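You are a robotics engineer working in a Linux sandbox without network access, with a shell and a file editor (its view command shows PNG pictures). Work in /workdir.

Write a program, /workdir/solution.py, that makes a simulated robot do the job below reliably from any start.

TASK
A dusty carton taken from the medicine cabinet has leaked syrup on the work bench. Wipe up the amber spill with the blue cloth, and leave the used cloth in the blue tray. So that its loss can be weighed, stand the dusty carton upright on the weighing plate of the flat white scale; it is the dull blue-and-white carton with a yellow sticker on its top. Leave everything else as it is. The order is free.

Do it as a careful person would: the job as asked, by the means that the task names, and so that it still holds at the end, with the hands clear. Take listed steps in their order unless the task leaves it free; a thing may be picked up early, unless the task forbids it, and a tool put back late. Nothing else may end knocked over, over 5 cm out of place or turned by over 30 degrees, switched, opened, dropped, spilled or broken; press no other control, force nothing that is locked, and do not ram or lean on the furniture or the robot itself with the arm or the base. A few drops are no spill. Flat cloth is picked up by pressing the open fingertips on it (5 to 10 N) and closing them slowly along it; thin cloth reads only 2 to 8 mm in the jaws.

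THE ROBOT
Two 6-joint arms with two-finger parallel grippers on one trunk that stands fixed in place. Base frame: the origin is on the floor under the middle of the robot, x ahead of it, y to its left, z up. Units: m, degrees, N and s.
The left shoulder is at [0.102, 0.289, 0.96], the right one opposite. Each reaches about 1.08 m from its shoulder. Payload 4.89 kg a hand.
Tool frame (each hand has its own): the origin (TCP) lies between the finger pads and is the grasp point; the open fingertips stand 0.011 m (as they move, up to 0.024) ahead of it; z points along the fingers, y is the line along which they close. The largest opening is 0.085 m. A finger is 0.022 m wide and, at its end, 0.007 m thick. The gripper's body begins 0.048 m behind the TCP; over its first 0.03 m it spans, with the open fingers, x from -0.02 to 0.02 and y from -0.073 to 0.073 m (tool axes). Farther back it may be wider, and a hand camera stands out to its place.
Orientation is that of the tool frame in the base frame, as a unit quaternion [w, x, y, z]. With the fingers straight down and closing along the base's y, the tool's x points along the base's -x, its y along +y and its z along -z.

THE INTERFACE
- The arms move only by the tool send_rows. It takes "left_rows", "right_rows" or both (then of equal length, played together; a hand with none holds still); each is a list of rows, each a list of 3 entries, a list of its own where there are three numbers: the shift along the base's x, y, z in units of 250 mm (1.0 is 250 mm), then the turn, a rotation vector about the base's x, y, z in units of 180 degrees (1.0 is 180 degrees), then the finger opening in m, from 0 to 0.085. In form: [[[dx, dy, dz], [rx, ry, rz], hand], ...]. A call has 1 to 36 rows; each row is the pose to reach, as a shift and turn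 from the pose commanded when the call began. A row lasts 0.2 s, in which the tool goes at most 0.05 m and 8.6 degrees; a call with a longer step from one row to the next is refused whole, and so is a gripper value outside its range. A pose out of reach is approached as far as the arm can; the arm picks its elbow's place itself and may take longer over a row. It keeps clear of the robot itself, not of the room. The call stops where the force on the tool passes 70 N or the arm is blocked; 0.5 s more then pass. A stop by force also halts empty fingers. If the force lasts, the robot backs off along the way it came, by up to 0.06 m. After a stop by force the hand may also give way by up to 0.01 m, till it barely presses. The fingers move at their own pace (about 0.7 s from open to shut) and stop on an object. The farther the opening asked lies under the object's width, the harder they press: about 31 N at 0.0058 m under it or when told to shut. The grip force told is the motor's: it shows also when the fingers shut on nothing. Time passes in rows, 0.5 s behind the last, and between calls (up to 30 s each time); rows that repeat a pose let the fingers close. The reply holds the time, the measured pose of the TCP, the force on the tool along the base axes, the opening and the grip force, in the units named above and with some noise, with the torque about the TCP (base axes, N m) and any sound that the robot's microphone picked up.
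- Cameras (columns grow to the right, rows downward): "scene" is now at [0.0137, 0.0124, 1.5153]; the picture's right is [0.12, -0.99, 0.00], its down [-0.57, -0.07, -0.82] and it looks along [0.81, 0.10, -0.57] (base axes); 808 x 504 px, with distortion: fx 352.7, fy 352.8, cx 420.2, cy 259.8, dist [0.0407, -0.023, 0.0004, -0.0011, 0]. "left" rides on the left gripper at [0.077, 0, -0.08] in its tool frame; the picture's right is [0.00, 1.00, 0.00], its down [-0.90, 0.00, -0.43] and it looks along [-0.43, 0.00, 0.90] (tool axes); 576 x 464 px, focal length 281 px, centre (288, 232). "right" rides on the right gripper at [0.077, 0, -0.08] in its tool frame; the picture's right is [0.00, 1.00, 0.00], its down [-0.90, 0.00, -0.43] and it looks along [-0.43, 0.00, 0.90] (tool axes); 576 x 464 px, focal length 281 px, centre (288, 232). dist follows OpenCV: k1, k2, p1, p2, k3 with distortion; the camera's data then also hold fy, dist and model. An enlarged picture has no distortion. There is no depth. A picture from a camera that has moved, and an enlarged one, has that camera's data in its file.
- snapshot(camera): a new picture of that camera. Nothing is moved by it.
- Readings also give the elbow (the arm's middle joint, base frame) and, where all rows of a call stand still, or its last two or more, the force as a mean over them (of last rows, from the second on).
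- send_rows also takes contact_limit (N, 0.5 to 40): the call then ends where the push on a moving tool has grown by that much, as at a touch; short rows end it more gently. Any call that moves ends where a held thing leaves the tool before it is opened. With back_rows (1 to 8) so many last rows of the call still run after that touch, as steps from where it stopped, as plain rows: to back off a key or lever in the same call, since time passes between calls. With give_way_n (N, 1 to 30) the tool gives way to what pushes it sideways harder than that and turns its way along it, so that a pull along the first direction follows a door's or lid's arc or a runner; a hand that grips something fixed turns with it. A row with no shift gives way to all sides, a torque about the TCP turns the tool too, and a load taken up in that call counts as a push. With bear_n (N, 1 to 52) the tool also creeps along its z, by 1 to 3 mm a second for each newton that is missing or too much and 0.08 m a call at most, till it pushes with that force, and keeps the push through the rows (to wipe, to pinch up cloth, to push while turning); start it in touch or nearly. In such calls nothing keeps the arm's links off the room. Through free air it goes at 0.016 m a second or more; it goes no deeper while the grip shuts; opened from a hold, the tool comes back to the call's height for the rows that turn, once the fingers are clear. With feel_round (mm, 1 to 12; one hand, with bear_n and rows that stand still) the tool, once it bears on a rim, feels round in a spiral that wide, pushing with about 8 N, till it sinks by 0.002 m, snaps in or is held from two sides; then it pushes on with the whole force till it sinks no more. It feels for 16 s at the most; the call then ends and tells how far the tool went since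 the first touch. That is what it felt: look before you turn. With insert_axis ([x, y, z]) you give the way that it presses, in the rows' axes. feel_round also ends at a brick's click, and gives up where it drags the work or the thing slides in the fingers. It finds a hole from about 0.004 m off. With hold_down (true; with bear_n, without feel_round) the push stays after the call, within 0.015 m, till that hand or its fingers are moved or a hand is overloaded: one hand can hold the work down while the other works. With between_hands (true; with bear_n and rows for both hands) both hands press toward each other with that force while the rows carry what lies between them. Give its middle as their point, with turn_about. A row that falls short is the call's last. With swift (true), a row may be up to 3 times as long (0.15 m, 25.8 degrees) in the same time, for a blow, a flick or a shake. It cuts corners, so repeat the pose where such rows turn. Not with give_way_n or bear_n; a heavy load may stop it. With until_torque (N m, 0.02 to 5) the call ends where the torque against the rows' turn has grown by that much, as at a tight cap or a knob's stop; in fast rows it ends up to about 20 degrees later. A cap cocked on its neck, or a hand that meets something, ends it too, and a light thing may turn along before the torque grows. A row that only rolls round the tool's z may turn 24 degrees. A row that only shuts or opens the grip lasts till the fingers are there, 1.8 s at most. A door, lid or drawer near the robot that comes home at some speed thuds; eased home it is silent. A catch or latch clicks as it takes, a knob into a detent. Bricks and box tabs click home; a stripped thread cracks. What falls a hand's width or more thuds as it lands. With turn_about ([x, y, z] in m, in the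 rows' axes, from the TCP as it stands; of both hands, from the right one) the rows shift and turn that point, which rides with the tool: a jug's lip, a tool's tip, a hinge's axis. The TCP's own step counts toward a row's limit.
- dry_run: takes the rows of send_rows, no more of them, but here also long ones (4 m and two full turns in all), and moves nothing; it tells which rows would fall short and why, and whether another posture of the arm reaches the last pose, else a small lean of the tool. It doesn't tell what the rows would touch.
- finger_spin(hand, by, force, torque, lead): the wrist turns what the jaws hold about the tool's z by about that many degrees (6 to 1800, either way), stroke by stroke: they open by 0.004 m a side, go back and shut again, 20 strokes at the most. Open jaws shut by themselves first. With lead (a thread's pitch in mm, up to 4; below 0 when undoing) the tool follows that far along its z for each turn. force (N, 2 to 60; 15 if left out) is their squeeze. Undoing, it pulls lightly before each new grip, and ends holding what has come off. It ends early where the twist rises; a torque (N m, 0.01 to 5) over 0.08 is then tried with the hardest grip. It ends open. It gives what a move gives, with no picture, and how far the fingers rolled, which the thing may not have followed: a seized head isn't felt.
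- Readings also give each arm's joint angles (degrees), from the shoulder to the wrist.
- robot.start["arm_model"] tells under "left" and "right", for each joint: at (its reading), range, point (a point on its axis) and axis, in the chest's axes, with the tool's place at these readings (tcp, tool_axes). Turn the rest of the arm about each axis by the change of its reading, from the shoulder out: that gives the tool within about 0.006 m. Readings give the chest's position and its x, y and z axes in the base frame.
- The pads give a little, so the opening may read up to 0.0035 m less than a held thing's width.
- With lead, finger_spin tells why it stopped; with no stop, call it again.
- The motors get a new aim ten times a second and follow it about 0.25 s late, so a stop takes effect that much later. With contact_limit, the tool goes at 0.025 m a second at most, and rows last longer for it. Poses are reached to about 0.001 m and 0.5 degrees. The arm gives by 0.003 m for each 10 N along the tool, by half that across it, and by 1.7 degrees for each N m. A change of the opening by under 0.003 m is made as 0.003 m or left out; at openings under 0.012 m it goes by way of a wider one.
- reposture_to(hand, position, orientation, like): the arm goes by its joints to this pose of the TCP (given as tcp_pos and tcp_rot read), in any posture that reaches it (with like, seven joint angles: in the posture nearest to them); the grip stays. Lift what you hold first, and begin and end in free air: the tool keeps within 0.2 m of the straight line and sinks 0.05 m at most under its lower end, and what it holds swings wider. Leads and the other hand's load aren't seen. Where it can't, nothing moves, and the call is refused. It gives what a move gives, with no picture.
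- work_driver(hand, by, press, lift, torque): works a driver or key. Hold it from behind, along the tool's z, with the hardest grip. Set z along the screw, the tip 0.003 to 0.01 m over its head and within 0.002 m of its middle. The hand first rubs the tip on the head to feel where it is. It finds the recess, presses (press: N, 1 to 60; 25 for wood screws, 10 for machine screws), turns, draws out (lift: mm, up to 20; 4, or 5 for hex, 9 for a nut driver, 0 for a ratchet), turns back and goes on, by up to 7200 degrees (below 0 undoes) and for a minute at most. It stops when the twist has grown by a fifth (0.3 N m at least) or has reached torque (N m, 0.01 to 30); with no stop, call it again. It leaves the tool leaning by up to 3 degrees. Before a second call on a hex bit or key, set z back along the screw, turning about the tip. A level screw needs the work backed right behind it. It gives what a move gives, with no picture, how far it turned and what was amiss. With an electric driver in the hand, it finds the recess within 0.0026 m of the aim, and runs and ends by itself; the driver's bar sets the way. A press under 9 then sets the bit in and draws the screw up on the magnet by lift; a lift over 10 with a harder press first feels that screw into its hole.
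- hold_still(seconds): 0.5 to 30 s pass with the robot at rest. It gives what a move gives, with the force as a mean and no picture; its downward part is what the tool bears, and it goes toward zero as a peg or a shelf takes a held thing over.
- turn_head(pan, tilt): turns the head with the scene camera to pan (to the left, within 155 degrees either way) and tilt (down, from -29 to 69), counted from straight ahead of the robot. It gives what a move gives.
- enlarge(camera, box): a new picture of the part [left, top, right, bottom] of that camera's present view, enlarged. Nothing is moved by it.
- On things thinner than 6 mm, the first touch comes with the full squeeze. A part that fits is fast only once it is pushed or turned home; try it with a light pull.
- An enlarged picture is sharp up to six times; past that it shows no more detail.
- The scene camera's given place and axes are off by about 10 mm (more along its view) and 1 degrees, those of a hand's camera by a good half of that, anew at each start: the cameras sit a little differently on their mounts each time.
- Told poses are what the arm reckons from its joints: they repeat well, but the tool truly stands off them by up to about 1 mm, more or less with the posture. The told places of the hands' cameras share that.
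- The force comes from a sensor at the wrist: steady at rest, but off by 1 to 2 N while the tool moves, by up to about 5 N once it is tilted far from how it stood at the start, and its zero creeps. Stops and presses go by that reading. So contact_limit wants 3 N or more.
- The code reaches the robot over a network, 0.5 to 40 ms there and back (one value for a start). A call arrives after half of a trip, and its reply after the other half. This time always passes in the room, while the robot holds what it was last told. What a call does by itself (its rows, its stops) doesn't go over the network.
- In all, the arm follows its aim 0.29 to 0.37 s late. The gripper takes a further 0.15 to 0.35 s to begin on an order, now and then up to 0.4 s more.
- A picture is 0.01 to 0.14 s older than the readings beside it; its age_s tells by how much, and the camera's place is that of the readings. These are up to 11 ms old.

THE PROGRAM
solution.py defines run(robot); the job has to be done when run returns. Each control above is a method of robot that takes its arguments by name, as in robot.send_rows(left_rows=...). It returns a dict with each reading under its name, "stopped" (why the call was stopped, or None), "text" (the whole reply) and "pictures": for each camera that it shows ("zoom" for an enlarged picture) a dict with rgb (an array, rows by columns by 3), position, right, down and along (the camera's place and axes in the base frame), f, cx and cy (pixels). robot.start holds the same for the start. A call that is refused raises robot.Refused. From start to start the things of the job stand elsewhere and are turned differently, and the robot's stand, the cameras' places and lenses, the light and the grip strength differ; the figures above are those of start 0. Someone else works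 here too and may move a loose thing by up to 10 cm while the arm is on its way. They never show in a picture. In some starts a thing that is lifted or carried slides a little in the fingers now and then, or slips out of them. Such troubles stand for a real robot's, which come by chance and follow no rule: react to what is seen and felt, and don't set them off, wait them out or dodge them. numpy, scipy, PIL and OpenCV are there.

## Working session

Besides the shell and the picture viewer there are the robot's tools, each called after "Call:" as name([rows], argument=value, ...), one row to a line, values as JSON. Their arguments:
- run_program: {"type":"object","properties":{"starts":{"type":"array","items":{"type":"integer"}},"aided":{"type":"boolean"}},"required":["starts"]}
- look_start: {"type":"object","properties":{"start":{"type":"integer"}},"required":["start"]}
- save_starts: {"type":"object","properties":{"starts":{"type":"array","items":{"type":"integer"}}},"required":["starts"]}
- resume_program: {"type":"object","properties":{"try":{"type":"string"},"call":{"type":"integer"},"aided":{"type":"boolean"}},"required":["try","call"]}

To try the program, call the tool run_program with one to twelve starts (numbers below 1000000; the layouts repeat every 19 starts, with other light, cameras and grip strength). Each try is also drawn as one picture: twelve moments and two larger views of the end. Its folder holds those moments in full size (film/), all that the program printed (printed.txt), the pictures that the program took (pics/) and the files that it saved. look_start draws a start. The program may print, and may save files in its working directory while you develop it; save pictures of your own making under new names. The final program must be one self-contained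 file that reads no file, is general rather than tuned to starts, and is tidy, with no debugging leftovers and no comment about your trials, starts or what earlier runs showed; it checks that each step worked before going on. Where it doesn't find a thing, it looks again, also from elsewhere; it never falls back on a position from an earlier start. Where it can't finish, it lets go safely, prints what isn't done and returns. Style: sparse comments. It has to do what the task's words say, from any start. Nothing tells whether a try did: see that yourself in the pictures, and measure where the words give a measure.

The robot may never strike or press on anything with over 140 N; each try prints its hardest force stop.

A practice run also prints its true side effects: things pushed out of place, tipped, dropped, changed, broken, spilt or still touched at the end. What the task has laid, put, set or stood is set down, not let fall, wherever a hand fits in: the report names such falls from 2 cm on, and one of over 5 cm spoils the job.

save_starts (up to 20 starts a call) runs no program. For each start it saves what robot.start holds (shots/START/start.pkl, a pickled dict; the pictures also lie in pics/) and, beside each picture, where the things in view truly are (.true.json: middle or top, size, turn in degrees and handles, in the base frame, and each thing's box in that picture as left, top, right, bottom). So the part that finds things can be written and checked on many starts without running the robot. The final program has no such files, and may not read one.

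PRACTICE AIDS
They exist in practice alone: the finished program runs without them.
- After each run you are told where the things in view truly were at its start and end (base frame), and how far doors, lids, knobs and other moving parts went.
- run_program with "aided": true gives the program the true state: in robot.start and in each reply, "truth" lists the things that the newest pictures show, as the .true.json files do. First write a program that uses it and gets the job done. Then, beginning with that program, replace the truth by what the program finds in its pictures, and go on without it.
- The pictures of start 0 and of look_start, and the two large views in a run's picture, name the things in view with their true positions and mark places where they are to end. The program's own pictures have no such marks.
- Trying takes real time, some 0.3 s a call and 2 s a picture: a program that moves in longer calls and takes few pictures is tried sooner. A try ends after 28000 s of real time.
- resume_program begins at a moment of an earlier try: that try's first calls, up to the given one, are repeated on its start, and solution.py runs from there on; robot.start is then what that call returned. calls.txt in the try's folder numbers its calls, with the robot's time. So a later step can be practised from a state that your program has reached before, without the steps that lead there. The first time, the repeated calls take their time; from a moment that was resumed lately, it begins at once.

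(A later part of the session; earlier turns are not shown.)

View /workdir/dev/m0.png

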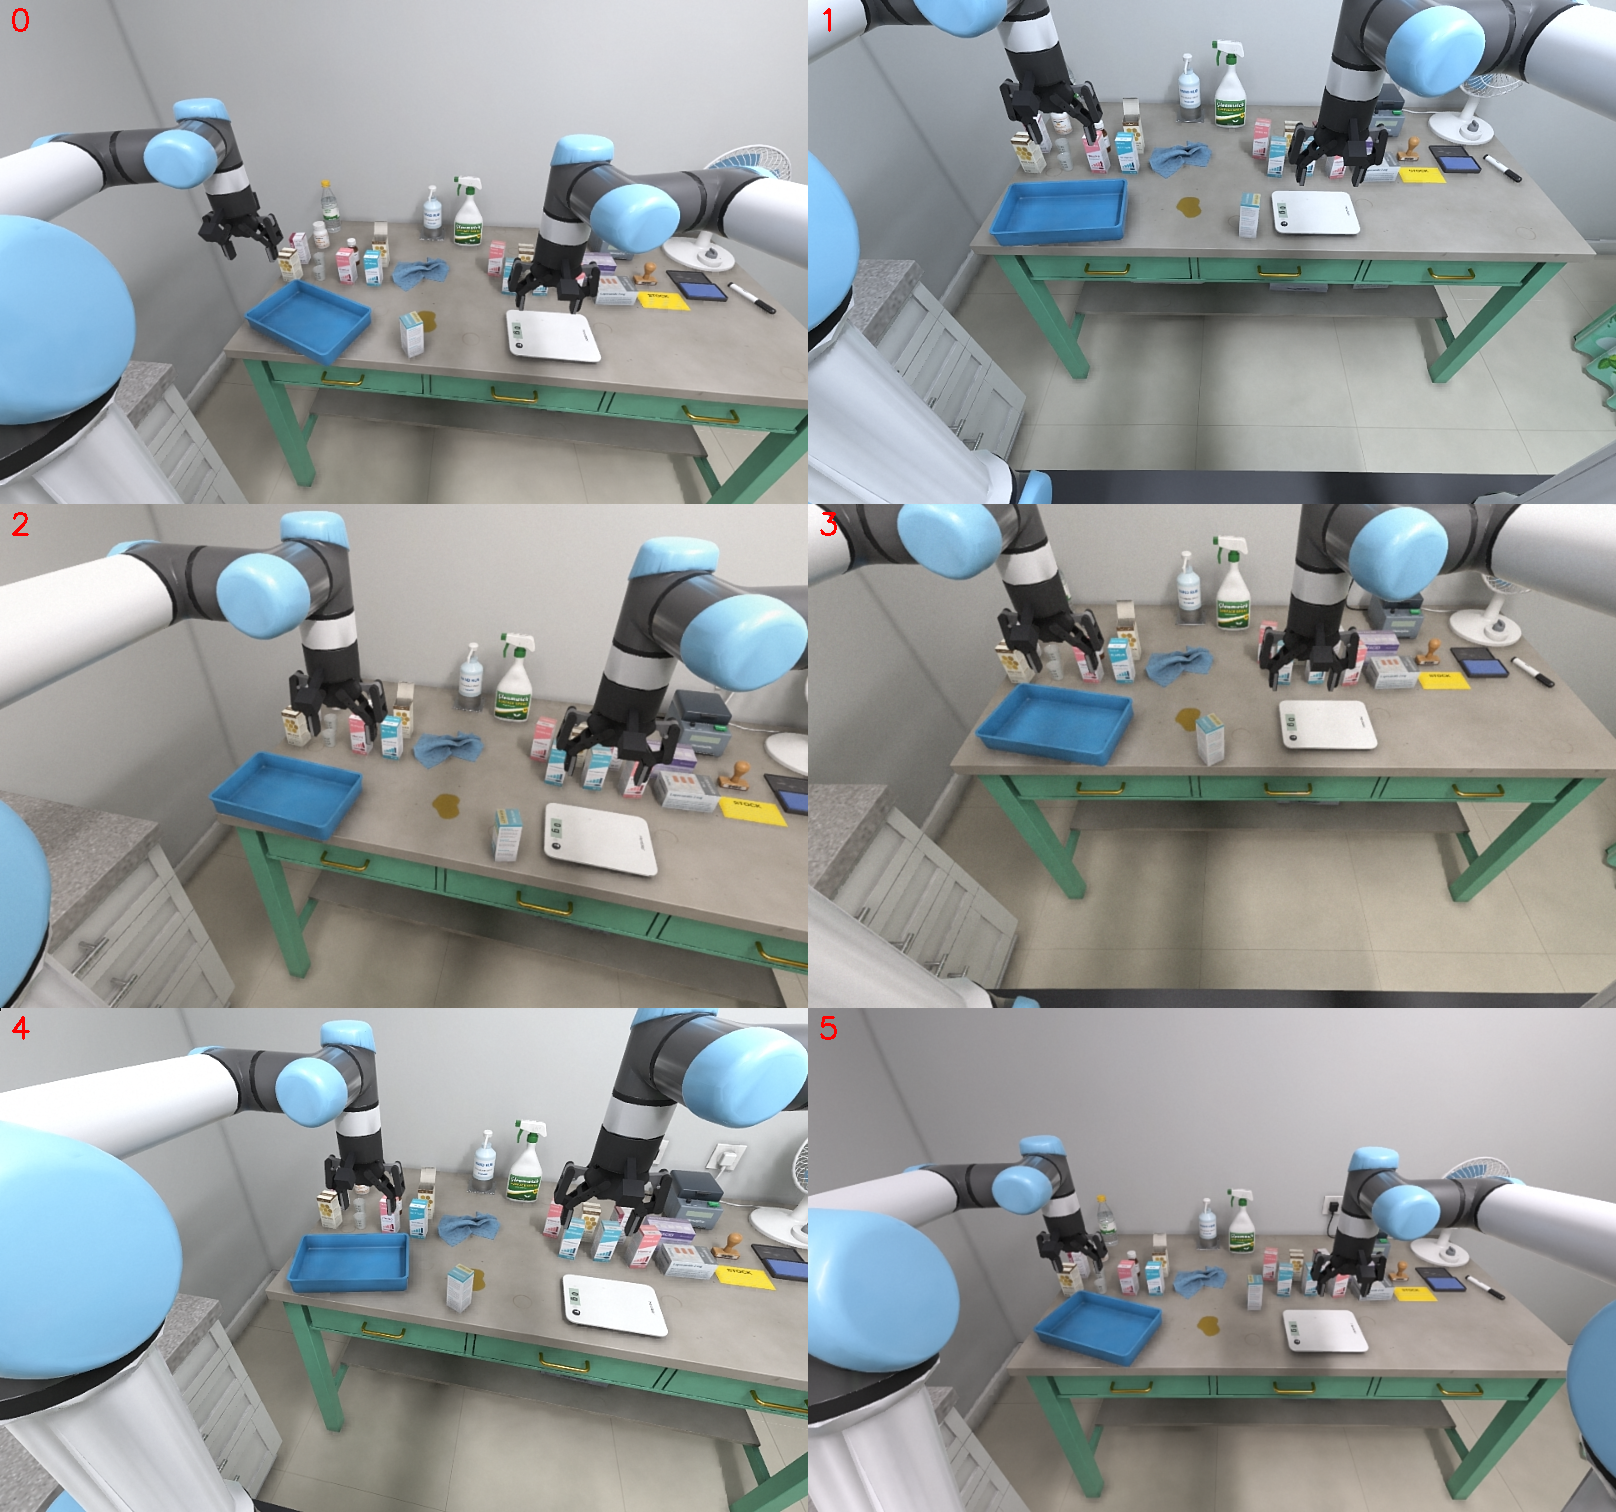

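View /workdir/dev/m1.png

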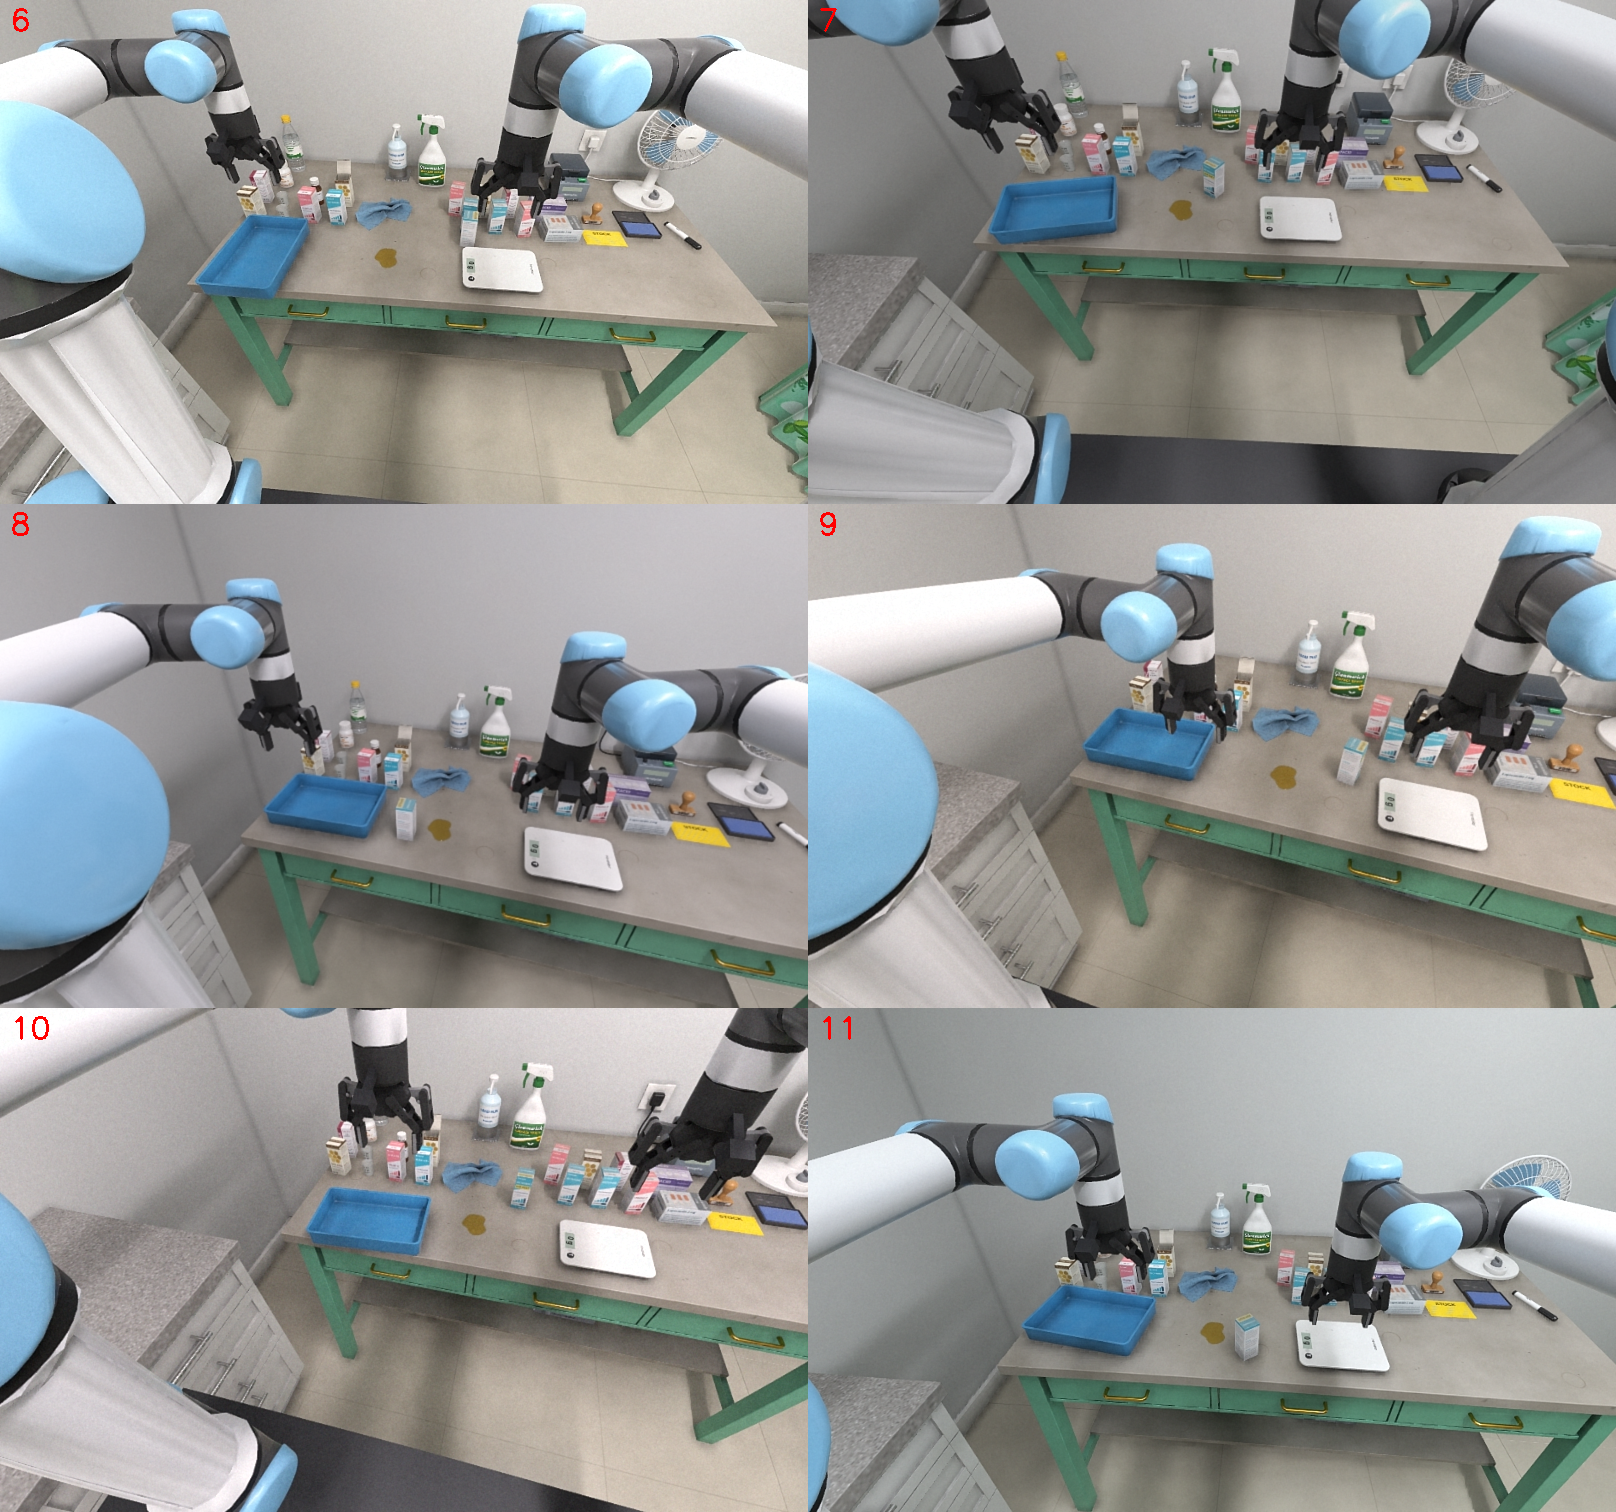

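View /workdir/dev/m2.png

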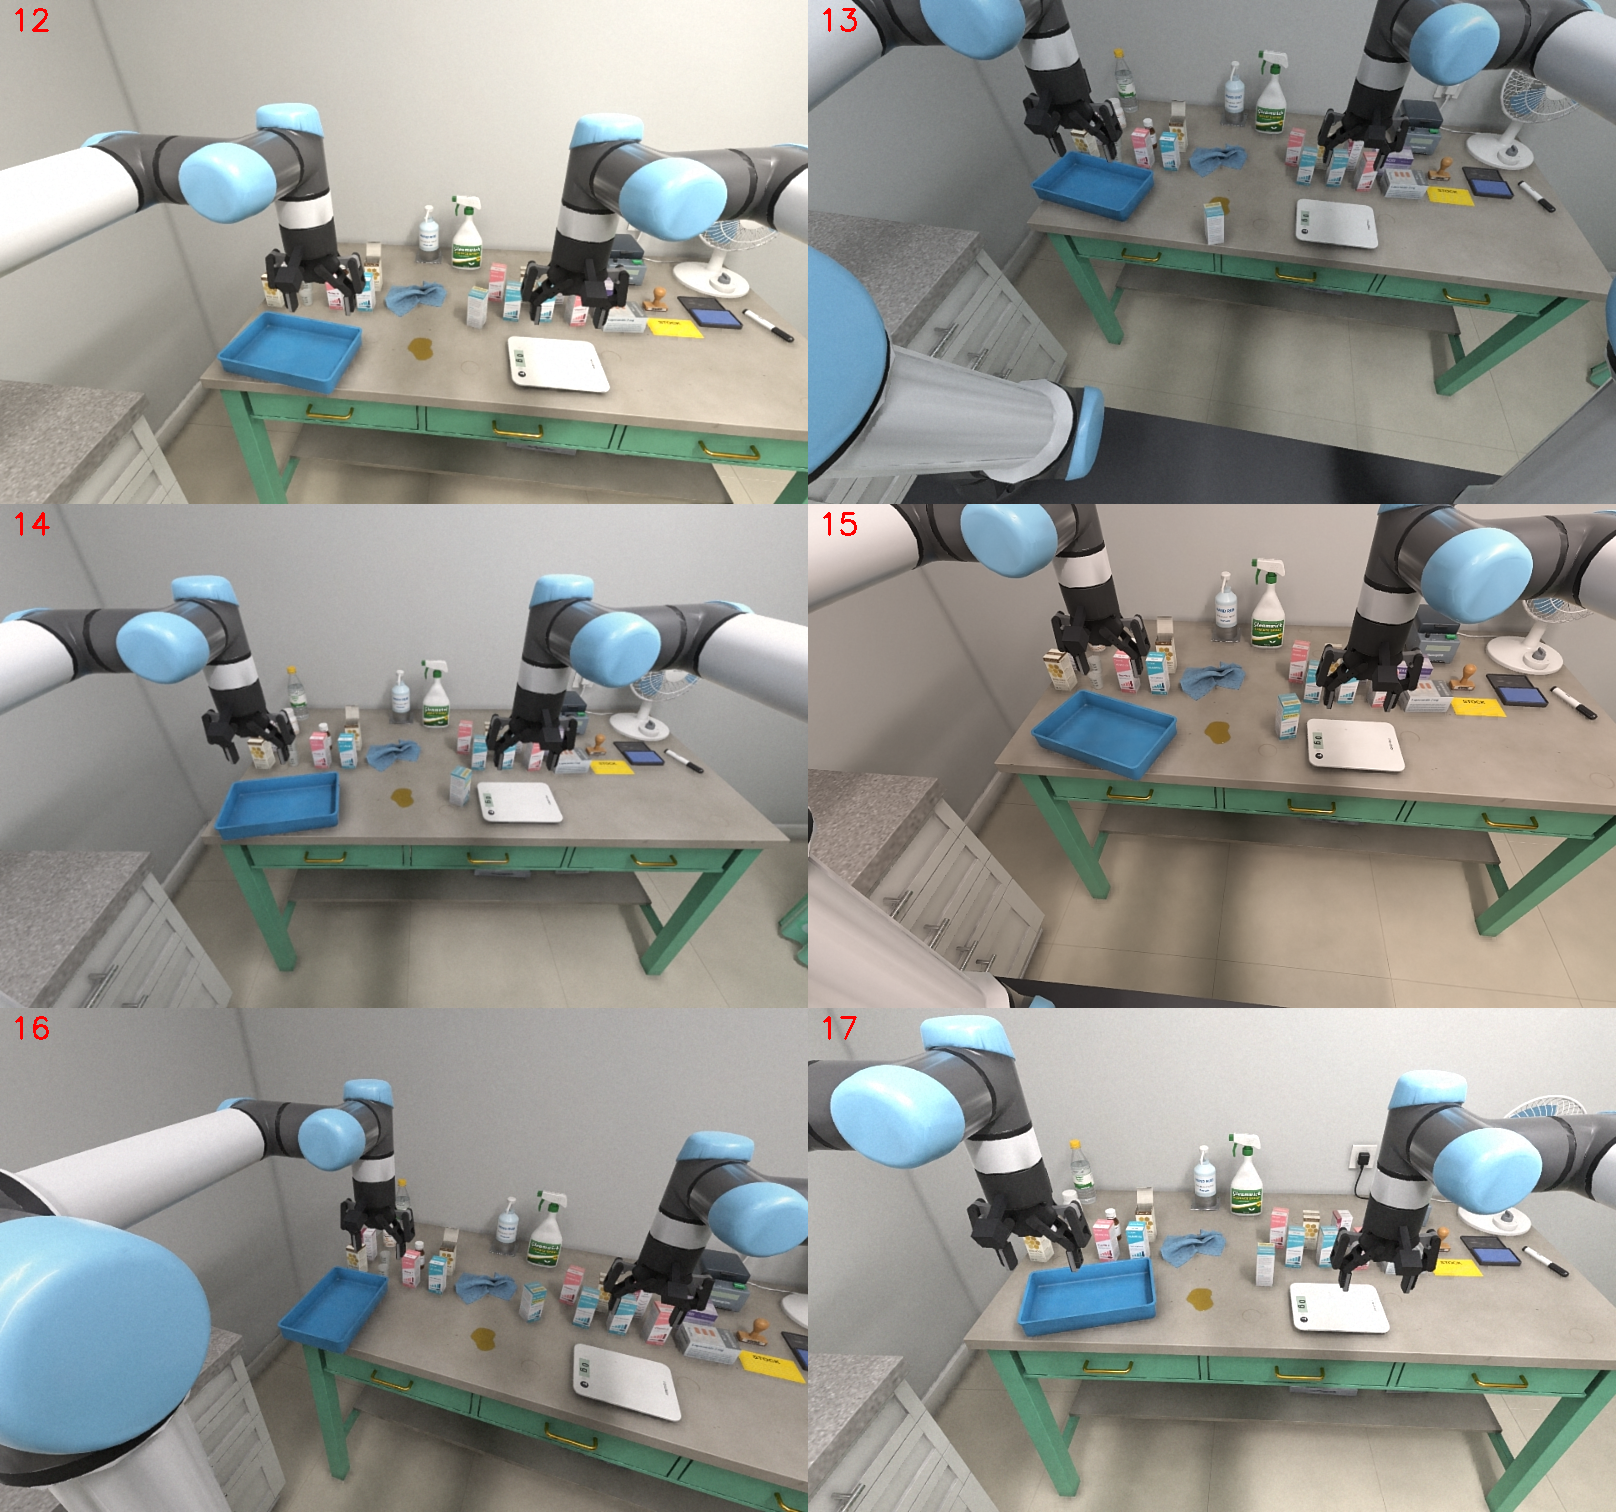

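```bash
cd /workdir; cat > dev/base.py <<'E'
import math, pickle
import numpy as np, cv2
from scipy.spatial.transform import Rotation as Rot

DOWN = Rot.from_quat([0, 1, 0, 0])
def rot_of(q): return Rot.from_quat([q[1], q[2], q[3], q[0]])
def tool(yaw=0.0, lean=0.0, heading=0.0):
    ax = np.array([math.sin(math.radians(heading)), -math.cos(math.radians(heading)), 0])
    return Rot.from_rotvec(ax * math.radians(lean)) * Rot.from_euler('z', yaw, degrees=True) * DOWN

class Arm:
    def __init__(s, robot, name):
        s.robot, s.name = robot, name
        s.p = np.array(robot.start[name + '_tcp_pos'], float)
        s.R = rot_of(robot.start[name + '_tcp_rot'])
        s.w = min(0.085, robot.start[name+'_width'])
        s.last = robot.start
    def rows(s, p, R, w, step=0.04, hold=0):
        d = np.array(p) - s.p
        rv = (R * s.R.inv()).as_rotvec()
        n = max(1, math.ceil(np.linalg.norm(d) / step), math.ceil(np.degrees(np.linalg.norm(rv)) / 8))
        rows = [[list(d * k / n / 0.25), list(rv * k / n / math.pi), w] for k in range(1, n + 1)]
        return rows + [rows[-1]] * hold
    def go(s, p=None, R=None, w=None, step=0.04, hold=0, **kw):
        p = s.p if p is None else np.array(p, float); R = s.R if R is None else R; w = s.w if w is None else w
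        r = s.robot.send_rows(**{s.name + '_rows': s.rows(p, R, w, step, hold)}, **kw)
        s.last = r; s.w = w
        s.p = np.array(r[s.name + '_tcp_pos']); s.R = rot_of(r[s.name + '_tcp_rot'])
        print(s.name, 'to', np.round(p,4), 'at', s.p, 'rot err %.1f' % np.degrees((R*s.R.inv()).magnitude()), 'F', r[s.name+'_contact_force'], 'w', r[s.name+'_width'], 'g', r[s.name+'_grip_force'], r['stopped'], list(r['pictures']), 't', r['t'])
        return r
def truth(r, name):
    for t in r['truth'] if isinstance(r['truth'], list) else r['truth']['things']:
        if t['name'].startswith(name): return t
E
cat > dev/e1.py <<'E'
def run(robot):
    print(type(robot.start['truth']), robot.start['truth'])
    L, R = Arm(robot,'left'), Arm(robot,'right')
    r = L.go([0.5,0.62,1.15], tool())
    print(r['text']); print(r.keys())
    R.go([0.5,-0.55,1.15], tool())
    r = robot.turn_head(pan=5, tilt=40)
    print(r['text'], list(r['pictures']))
    r = robot.snapshot(camera='scene')
    print(r['text'], list(r['pictures']), r.keys())
    r = robot.enlarge(camera='scene', box=[260,150,600,362])
    print(r['text'], {k:(v if k!='rgb' else v.shape) for k,v in r['pictures']['zoom'].items()})
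    r = robot.enlarge(camera='scene', box=[350,200,490,340])
    print(r['text'], {k:(v if k!='rgb' else v.shape) for k,v in r['pictures']['zoom'].items()})
    c = np.array(truth(robot.start,'multivitamin carton dated')['centre'])
    R.go([c[0]-0.0,c[1],1.05], tool())
    robot.snapshot(camera='right')
    R.go([c[0],c[1],0.97], tool())
    robot.snapshot(camera='right')
    r=robot.enlarge(camera='right', box=[188,132,388,332])
    print(r['text'], {k:(v if k!='rgb' else v.shape) for k,v in r['pictures']['zoom'].items()})
    R.go([c[0],c[1],1.1], tool())
    R.go([0.72,-0.25,1.05], tool())
    robot.snapshot(camera='right')
    L.go([0.7,0.4,1.1], tool())
    robot.snapshot(camera='left')
    L.go([0.85,0.17,1.02], tool(lean=15))
    robot.snapshot(camera='left')
    r=robot.dry_run(left_rows=[[[0.16/0.25,0,-0.2/0.25],[0,0,0],0.085]])
    print(r)
    L.go([0.95,0.16,0.93], tool(lean=30))
    robot.snapshot(camera='left')
    print(L.last['text'])
E
cat dev/base.py dev/e1.py > solution.py
```

```text
(no output)
```

Call:
run_program(starts=[0], aided=true)

```text
start 0: the program ran to its end; ended at 22 s after 21 calls; force stops 0; side effects: none; picture: runs/002_start0/film.png
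truly, at the start (base frame, m): cleaning cloth middle [1.009, 0.152, 0.81], its own corners [[1.099, 0.102, 0.804], [0.96, 0.07, 0.801], [0.897, 0.188, 0.801], [1.063, 0.244, 0.801]], 51% lying open; blue stock tray middle [0.72, 0.435, 0.825], turned 157.0 degrees; multivitamin carton dated 01/27 middle [0.658, 0.131, 0.855], turned 33.0 degrees; bench scale pan top [0.74, -0.248, 0.818], turned 180.0 degrees; bench scale tare button middle [0.685, -0.144, 0.819], slid to -0.0 (shut 0.0, open 0.002); bench scale middle [0.74, -0.23, 0.809], turned 180.0 degrees; vitamin C syrup carton flap middle [0.94, 0.39, 0.915], turned to -0.0 degrees (shut 0.0, open 170.0); multivitamin carton flap middle [0.94, 0.3, 0.911], turned to -0.0 degrees (shut 0.0, open 170.0); opened vitamin C syrup carton middle [0.94, 0.39, 0.857], turned -94.0 degrees
truly, at the end (base frame, m): cleaning cloth middle [1.009, 0.152, 0.81], its own corners [[1.099, 0.102, 0.804], [0.96, 0.07, 0.801], [0.897, 0.188, 0.801], [1.063, 0.244, 0.801]], 51% lying open; blue stock tray middle [0.72, 0.435, 0.825], turned 157.0 degrees; multivitamin carton dated 01/27 middle [0.658, 0.131, 0.855], turned 33.0 degrees; bench scale pan top [0.74, -0.248, 0.818], turned 180.0 degrees; multivitamin carton flap middle [0.94, 0.3, 0.911], turned to -0.0 degrees (shut 0.0, open 170.0); opened multivitamin carton middle [0.94, 0.3, 0.855], turned -90.0 degrees; opened cough syrup carton middle [1.05, 0.3, 0.853], turned -86.0 degrees; cough syrup carton flap middle [1.088, 0.302, 0.926], turned to 125.0 degrees (shut 0.0, open 170.0); vitamin C syrup carton flap middle [0.94, 0.39, 0.915], turned to -0.0 degrees (shut 0.0, open 170.0); bench scale middle [0.74, -0.23, 0.809], turned 180.0 degrees; opened vitamin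 C syrup carton middle [0.94, 0.39, 0.857], turned -94.0 degrees; bench scale tare button middle [0.685, -0.144, 0.819], slid to -0.0 (shut 0.0, open 0.002); cough syrup bottle middle [1.04, 0.4, 0.848], turned -90.0 degrees; vitamin C syrup carton middle [1.03, -0.1, 0.857], turned -102.0 degrees; multivitamin carton middle [0.94, -0.23, 0.855], turned -86.0 degrees; vitamin C syrup carton middle [0.932, -0.32, 0.857], turned -79.0 degrees
truly, parts that move: bench scale tare button slides from 0 (shut) to 2 (open) mm: -0 at the start, -0 to -0 on the way, -0 at the end; vitamin C syrup carton flap turns from 0 (shut) to 170 (open) degrees: -0 at the start, -0 to -0 on the way, -0 at the end; multivitamin carton flap turns from 0 (shut) to 170 (open) degrees: -0 at the start, -0 to -0 on the way, -0 at the end; left bench drawer slides from 0 (shut) to 320 (open) mm: 0 at the start, 0 to 0 on the way, 0 at the end; middle bench drawer slides from 0 (shut) to 320 (open) mm: 0 at the start, 0 to 0 on the way, 0 at the end; cough syrup carton flap turns from 0 (shut) to 170 (open) degrees: 125 at the start, 125 to 125 on the way, 125 at the end
'tilt': 0, 'foot_top_z': [0.8, 0.818]}, {'name': 'bench scale tare button', 'centre': [0.685, -0.144, 0.819], 'handles': [[0.685, -0.144, 0.821]], 'moves': 'slides', 'axis': [0.0, 0.0, -1.0], 'now': -0.0, 'shut_open': [0.0, 0.002]}, {'name': 'vitamin C syrup carton flap', 'centre': [0.94, 0.39, 0.915], 'handles': [[0.918, 0.391, 0.915]], 'moves': 'turns', 'axis': [0.07, 1.0, 0.0], 'pivot': [0.962, 0.388, 0.914], 'now': -0.0, 'shut_open': [0.0, 170.0]}, {'name': 'cough syrup carton flap', 'centre': [1.088, 0.302, 0.926], 'handles': [[1.101, 0.303, 0.946]], 'moves': 'turns', 'axis': [-0.07, 1.0, 0.0], 'pivot': [1.074, 0.301, 0.907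], 'now': 125.0, 'shut_open': [0.0, 170.0]}, {'name': 'opened vitamin C syrup carton', 'centre': [0.94, 0.39, 0.857], 'size': [0.044, 0.044, 0.114], 'yaw': -94.0, 'tilt': 0, 'foot_top_z': [0.8, 0.914]}, {'name': 'opened cough syrup carton', 'centre': [1.05, 0.3, 0.853], 'size': [0.047, 0.047, 0.107], 'yaw': -86.0, 'tilt': 0, 'foot_top_z': [0.8, 0.907]}, {'name': 'multivitamin carton', 'centre': [0.94, -0.23, 0.855], 'size': [0.045, 0.045, 0.11], 'yaw': -86.0, 'tilt': 0, 'foot_top_z': [0.8, 0.91]}, {'name': 'vitamin C syrup carton', 'centre': [0.932, -0.32, 0.857], 'size': [0.044, 0.044, 0.114], 'yaw': -79.0, 'tilt': 0, 'foot_top_z': [0.8, 0.914]}, {'name': 'multivitamin carton', 'centre': [0.935, -0.14, 0.855], 'size': [0.045, 0.045, 0.11], 'yaw': -97.0, 'tilt': 0, 'foot_top_z': [0.8, 0.91]}, {'name': 'lid', 'centre': [1.04, 0.4, 0.892], 'size': [0.029, 0.029, 0.015], 'yaw': -90.0, 'tilt': 0, 'foot_top_z': [0.884, 0.899]}], 'pictures': {}}
left to [0.95 0.16 0.93] at [0.9499 0.1608 0.9306] rot err 0.0 F [-0.8, -0.3, -1.8] w 0.0853 g 0.1 None [] t 22.2
t: 22.2
left_tcp_pos: [0.9499, 0.1608, 0.9306]
left_tcp_rot: [0.259, 0.0, 0.966, 0.0]
left_contact_force: [-0.8, -0.3, -1.8]
left_ft_torque: [0.04, -0.25, 0.0]
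left_width: 0.0853
left_grip_force: 0.1
left_joint angles: [9.1, 53.4, 0.0, 54.9, 138.0, 94.6, 7.9]
left_elbow: [0.396, 0.3591, 1.2141]
right_tcp_pos: [0.7211, -0.2493, 1.0499]
right_tcp_rot: [-0.001, -0.003, 1.0, 0.0]
right_contact_force: [0.2, 0.3, -0.4]
right_ft_torque: [-0.05, 0.04, -0.02]
right_width: 0.0853
right_grip_force: 0.1
right_joint angles: [3.2, 25.3, 0.0, 72.4, 97.5, 90.0, 2.8]
right_elbow: [0.2411, -0.4032, 1.344]
left joints allow a turn about the tool's z of: [180.0, -160.0]
chest position: [0.0, 0.0001, 0.9599]
chest axes: [[1.0, 0.0, -0.0001], [0.0, 1.0, 0.0], [0.0001, 0.0, 1.0]]
head pan, tilt: [5.0, 40.0]
```

```bash
cd /workdir; ls runs/002_start0 runs/002_start0/pics; cat runs/002_start0/calls.txt | cut -c1-200; cut -c1-500 runs/002_start0/printed.txt | grep -v -E '^(left|right)_|^chest' | head -70
```

```text
runs/002_start0:
calls.txt
film
film.png
pics
printed.txt
solution.py

runs/002_start0/pics:
000_left.json
000_left.png
000_right.json
000_right.png
000_scene.json
000_scene.png
005_scene.json
005_scene.png
006_zoom.json
006_zoom.png
007_zoom.json
007_zoom.png
009_right.json
009_right.png
012_right.json
012_right.png
013_zoom.json
013_zoom.png
016_right.json
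016_right.png
019_left.json
019_left.png
021_left.json
021_left.png
024_left.json
024_left.png
1 1.8 s send_rows
2 4.7 s send_rows
3 5.8 s turn_head
4 5.8 s snapshot
5 5.9 s enlarge
6 5.9 s enlarge
7 10.3 s send_rows
8 10.3 s snapshot
9 11.4 s send_rows
10 11.5 s snapshot
11 11.5 s enlarge
12 13.1 s send_rows
13 15.8 s send_rows
14 15.8 s snapshot
15 18.3 s send_rows
16 18.3 s snapshot
17 20.6 s send_rows
18 20.7 s snapshot
19 20.7 s dry_run
20 22.2 s send_rows
21 22.3 s snapshot
<class 'list'> [{'name': 'cleaning cloth', 'centre': [1.009, 0.152, 0.81], 'corners': [[0.96, 0.07, 0.801], [1.099, 0.102, 0.804], [1.063, 0.244, 0.801], [0.897, 0.188, 0.801]], 'top_z': 0.834, 'own_corners': [[1.099, 0.102, 0.804], [0.96, 0.07, 0.801], [0.897, 0.188, 0.801], [1.063, 0.244, 0.801]], 'lies_open': 0.51}, {'name': 'blue stock tray', 'centre': [0.72, 0.435, 0.825], 'size': [0.19, 0.3, 0.05], 'yaw': 157.0, 'tilt': 0, 'foot_top_z': [0.8, 0.85]}, {'name': 'multivitamin carton dated 01/
left to [0.5  0.62 1.15] at [0.4997 0.6203 1.1501] rot err 0.3 F [-0.2, -0.5, -0.1] w 0.0853 g 0.0 None [] t 1.8
t: 1.8
left joints allow a turn about the tool's z of: [130.0, -210.0]
head pan, tilt: [7.1, 34.9]
dict_keys(['stopped', 'text', 't', 'left_tcp_pos', 'left_tcp_rot', 'left_contact_force', 'left_ft_torque', 'left_width', 'left_grip_force', 'left_joint angles', 'left_elbow', 'right_tcp_pos', 'right_tcp_rot', 'right_contact_force', 'right_ft_torque', 'right_width', 'right_grip_force', 'right_joint angles', 'right_elbow', "left joints allow a turn about the tool's z of", 'chest position', 'chest axes', 'head pan, tilt', 'truth', 'pictures'])
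right to [ 0.5  -0.55  1.15] at [ 0.4996 -0.5497  1.1496] rot err 0.4 F [0.0, 0.5, -0.6] w 0.0853 g 0.1 None [] t 4.7
t: 5.8
head pan, tilt: [5.0, 40.0] []
taken ['scene'] dict_keys(['stopped', 'text', 'taken', 'truth', 'pictures'])
2.40 times; it has an f, cx and cy of its own {'position': array([0.0102, 0.0084, 1.5066]), 'right': array([ 0.0868, -0.9962,  0.    ]), 'down': array([-0.6402, -0.0558, -0.7661]), 'along': array([ 0.7632,  0.0665, -0.6427]), 'f': 844.8, 'cx': 380.3, 'cy': 262.3, 'age_s': 0.02, 'rgb': (507, 808, 3)}
3.63 times; it has an f, cx and cy of its own {'position': array([0.0102, 0.0084, 1.5066]), 'right': array([ 0.0868, -0.9962,  0.    ]), 'down': array([-0.6402, -0.0558, -0.7661]), 'along': array([ 0.7632,  0.0665, -0.6427]), 'f': 1278.8, 'cx': 404.5, 'cy': 216.5, 'age_s': 0.027, 'rgb': (507, 808, 3)}
right to [0.658 0.131 1.05 ] at [0.6578 0.1308 1.0498] rot err 0.6 F [0.0, 0.2, -0.2] w 0.0853 g 0.1 None [] t 10.3
right to [0.658 0.131 0.97 ] at [0.6585 0.1312 0.9705] rot err 0.4 F [0.2, 0.1, -0.3] w 0.0853 g 0.0 None [] t 11.4
2.32 times; it has an f, cx and cy of its own {'position': array([0.5813, 0.1323, 1.0492]), 'right': array([0.0034, 1.    , 0.004 ]), 'down': array([ 0.9016, -0.0048,  0.4326]), 'along': array([ 0.4326,  0.0022, -0.9016]), 'f': 651.7, 'cx': 288.0, 'cy': 232.0, 'age_s': 0.028, 'rgb': (464, 576, 3)}
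right to [0.658 0.131 1.1  ] at [0.6571 0.1304 1.1002] rot err 0.3 F [0.1, 0.5, 0.0] w 0.0853 g 0.0 None [] t 13.1
right to [ 0.72 -0.25  1.05] at [ 0.721  -0.2496  1.05  ] rot err 0.4 F [-0.3, 0.6, -0.1] w 0.0853 g 0.1 None [] t 15.8
left to [0.7 0.4 1.1] at [0.7    0.3999 1.0998] rot err 0.3 F [0.5, -0.2, 0.2] w 0.0853 g 0.0 None [] t 18.3
left to [0.85 0.17 1.02] at [0.85   0.1696 1.0199] rot err 0.3 F [-0.4, -0.7, -0.5] w 0.0853 g 0.1 None [] t 20.6
{'stopped': None, 'text': 'every row is in reach', 'every row is in reach': '', 'truth': [{'name': 'cleaning cloth', 'centre': [1.009, 0.152, 0.81], 'corners': [[0.96, 0.07, 0.801], [1.099, 0.102, 0.804], [1.063, 0.244, 0.801], [0.897, 0.188, 0.801]], 'top_z': 0.834, 'own_corners': [[1.099, 0.102, 0.804], [0.96, 0.07, 0.801], [0.897, 0.188, 0.801], [1.063, 0.244, 0.801]], 'lies_open': 0.51}, {'name': 'blue stock tray', 'centre': [0.72, 0.435, 0.825], 'size': [0.19, 0.3, 0.05], 'yaw': 157.0, 'til
left to [0.95 0.16 0.93] at [0.9499 0.1608 0.9306] rot err 0.0 F [-0.8, -0.3, -1.8] w 0.0853 g 0.1 None [] t 22.2
t: 22.2
left joints allow a turn about the tool's z of: [180.0, -160.0]
head pan, tilt: [5.0, 40.0]
```

```bash
cd /workdir; cat > dev/mont.py <<'E'
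import sys,cv2,numpy as np,os
out=sys.argv[1]; cols=int(sys.argv[2]); W=int(sys.argv[3]); fs=sys.argv[4:]
ims=[]
for f in fs:
    im=cv2.imread(f); h,w=im.shape[:2]
    im=cv2.resize(im,(W,int(h*W/w)),interpolation=cv2.INTER_AREA if W<w else cv2.INTER_CUBIC)
    lab=f.replace('runs/','').replace('pics/','').replace('.png','')[-32:]
    cv2.putText(im,lab,(4,14),0,0.45,(0,0,255),1); ims.append(im)
rows=[]
for i in range(0,len(ims),cols):
    r=ims[i:i+cols]; H=max(x.shape[0] for x in r)
    r=[np.pad(x,((0,H-x.shape[0]),(0,0),(0,0))) for x in r]+[np.zeros((H,W,3),np.uint8)]*(cols-len(r))
    rows.append(np.hstack(r))
cv2.imwrite(out,np.vstack(rows))
E
P=runs/002_start0/pics; python3 dev/mont.py dev/a.png 2 808 $P/006_zoom.png $P/007_zoom.png;  python3 dev/mont.py dev/b.png 3 576 $P/009_right.png $P/013_zoom.png $P/016_right.png $P/019_left.png $P/021_left.png $P/024_left.png
```

```text
(no output)
```

View /workdir/dev/a.png

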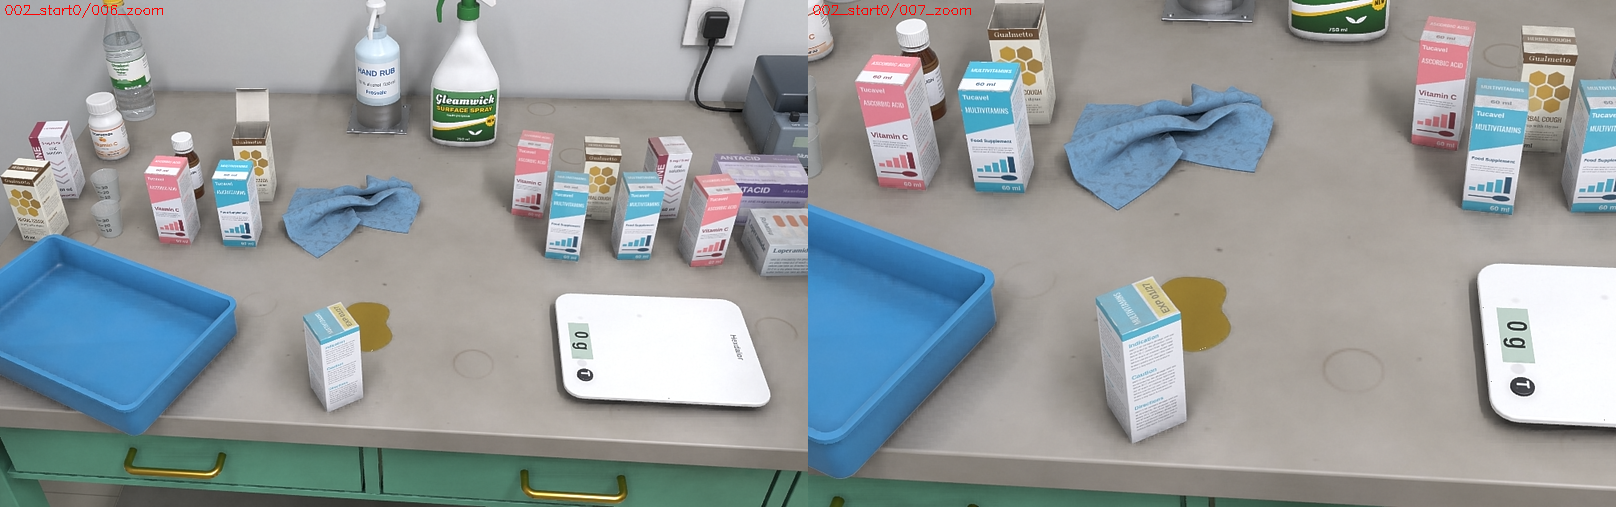

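View /workdir/dev/b.png

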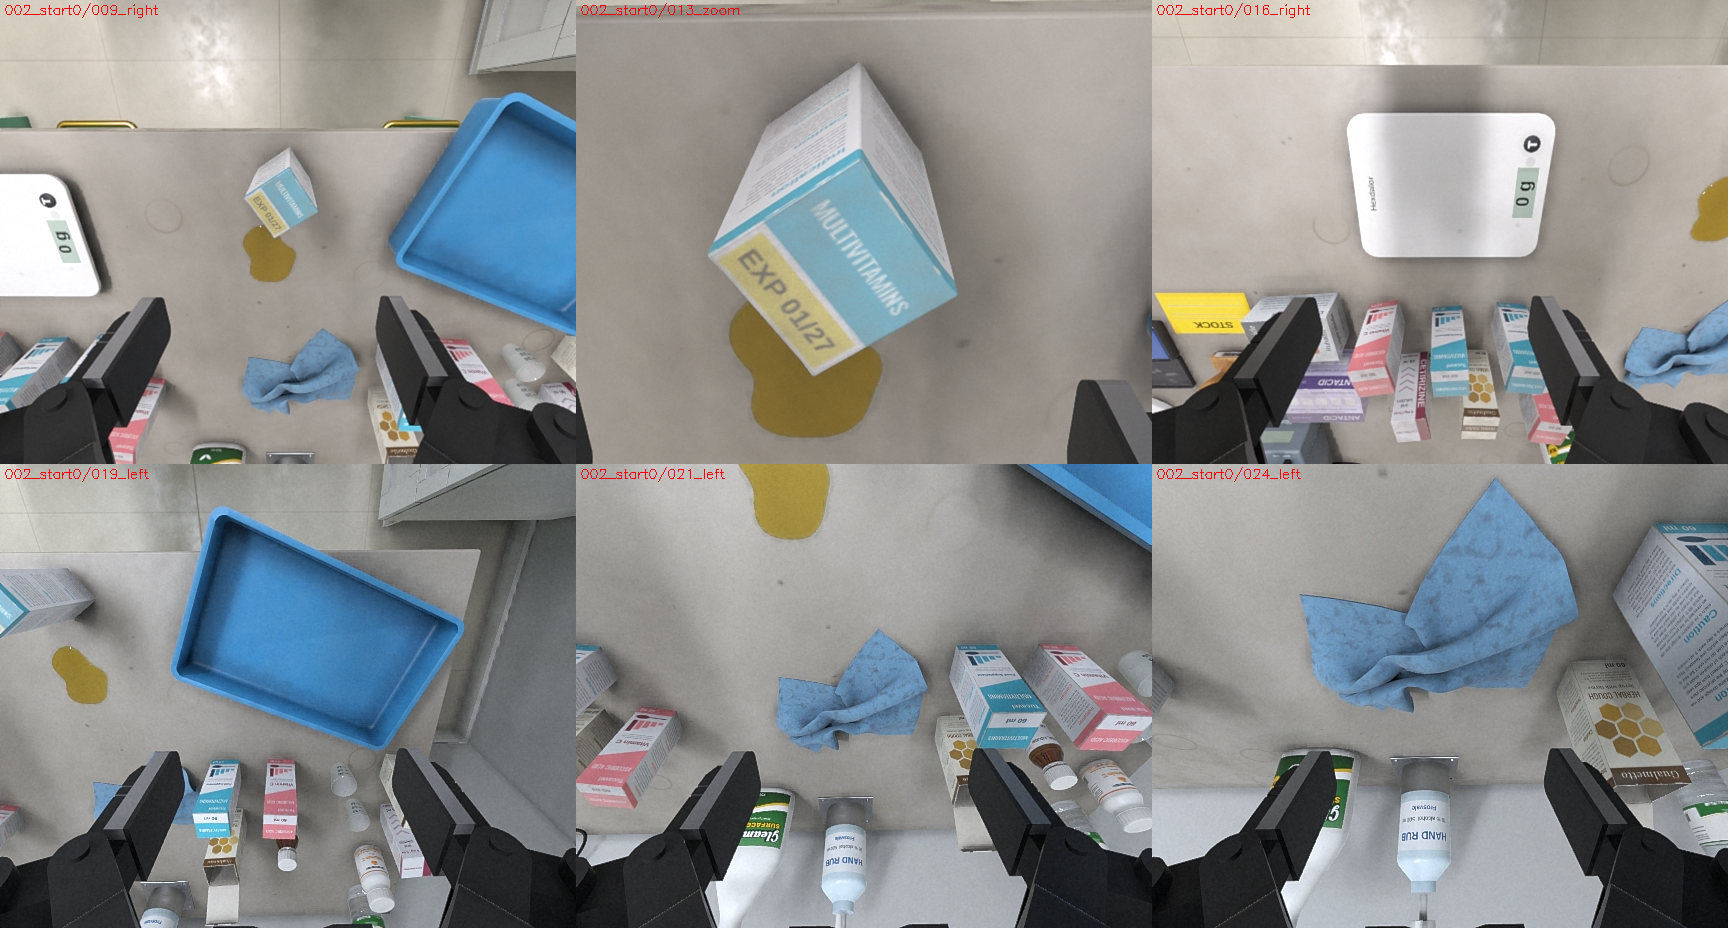

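```bash
cd /workdir; cat >> dev/base.py <<'E'

def project(pic, P):
    d = np.asarray(P, float) - pic['position']
    z = np.maximum(d @ pic['along'], 1e-6)
    x, y = d @ pic['right'] / z, d @ pic['down'] / z
    if 'dist' in pic:
        k1, k2, p1, p2, k3 = pic['dist']
        r2 = x*x + y*y
        k = 1 + r2*(k1 + r2*(k2 + r2*k3))
        x, y = x*k + 2*p1*x*y + p2*(r2+2*x*x), y*k + p1*(r2+2*y*y) + 2*p2*x*y
    return np.stack([pic['cx'] + pic['f']*x, pic['cy'] + pic.get('fy', pic['f'])*y], -1)
def plan(pic, c, half, z, res=0.001):
    n = int(half/res); a = np.arange(-n, n+1)*res
    X, Y = np.meshgrid(c[0]-a, c[1]-a, indexing='ij')
    uv = project(pic, np.stack([X, Y, np.full_like(X, z)], -1)).astype(np.float32) - 0.5
    return cv2.remap(pic['rgb'], uv[...,0], uv[...,1], cv2.INTER_LINEAR), X, Y
def amber(im):
    h = cv2.cvtColor(im, cv2.COLOR_RGB2HSV)
    return (h[...,0] > 15) & (h[...,0] < 32) & (h[...,1] > 120) & (h[...,2]>50)
E
cat > dev/e2.py <<'E'
def run(robot):
    L, R = Arm(robot,'left'), Arm(robot,'right')
    c = np.array(truth(robot.start,'cleaning cloth')['centre'])
    R.go([0.5,-0.5,1.15], tool())
    robot.turn_head(pan=8, tilt=40)
    L.go([0.72,0.13,1.05], tool())
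    pic = robot.snapshot(camera='left')['pictures']['left']
    im,X,Y = plan(pic,[0.75,0.12],0.1,0.8); m = amber(im)
    s = np.array([X[m].mean(), Y[m].mean()]); print('spill', s, m.sum(), X[m].min(), X[m].max(), Y[m].min(), Y[m].max())
    def see():
        r = robot.enlarge(camera='scene', box=[320,170,520,330]); print('   cloth', truth(r,'cleaning cloth'))
    g = np.array([c[0]-0.01, c[1], 0.8])
    T = tool(yaw=-8, lean=26, heading=-8)
    L.go([g[0]-0.03,g[1],0.92], T)
    robot.snapshot(camera='left')
    L.go([g[0],g[1],0.86], T)
    L.go([g[0],g[1],0.80], T, contact_limit=5, step=0.01)
    robot.snapshot(camera='left'); see()
    rows=[[[0,0,0],[0,0,0],max(0,0.085-0.0085*k)] for k in range(1,14)]
    r=robot.send_rows(left_rows=rows, bear_n=6); print(r['text'])
    L.p=np.array(r['left_tcp_pos']); L.w=0
    robot.snapshot(camera='left'); see()
    L.go(L.p+[-0.03,0,0.10], step=0.02); 
    L.go([s[0]+0.1,s[1],0.97], tool(), step=0.02); robot.snapshot(camera='left'); see()
    L.go([s[0]+0.05,s[1],0.85], tool(), step=0.02); robot.snapshot(camera='left'); see()
    L.go([s[0]+0.05,s[1],0.80], tool(), step=0.01, contact_limit=5); robot.snapshot(camera='left'); see()
    r=L.go([s[0]-0.06,s[1],L.p[2]], tool(), step=0.01, bear_n=8); print(r['text']); robot.snapshot(camera='left'); see()
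    L.go(L.p+[0,0,0.17], step=0.02)
    L.go([s[0]+0.04,s[1]+0.15,1.0], step=0.03); robot.snapshot(camera='left'); see()
E
cat dev/base.py dev/e2.py > solution.py
```

```text
(no output)
```

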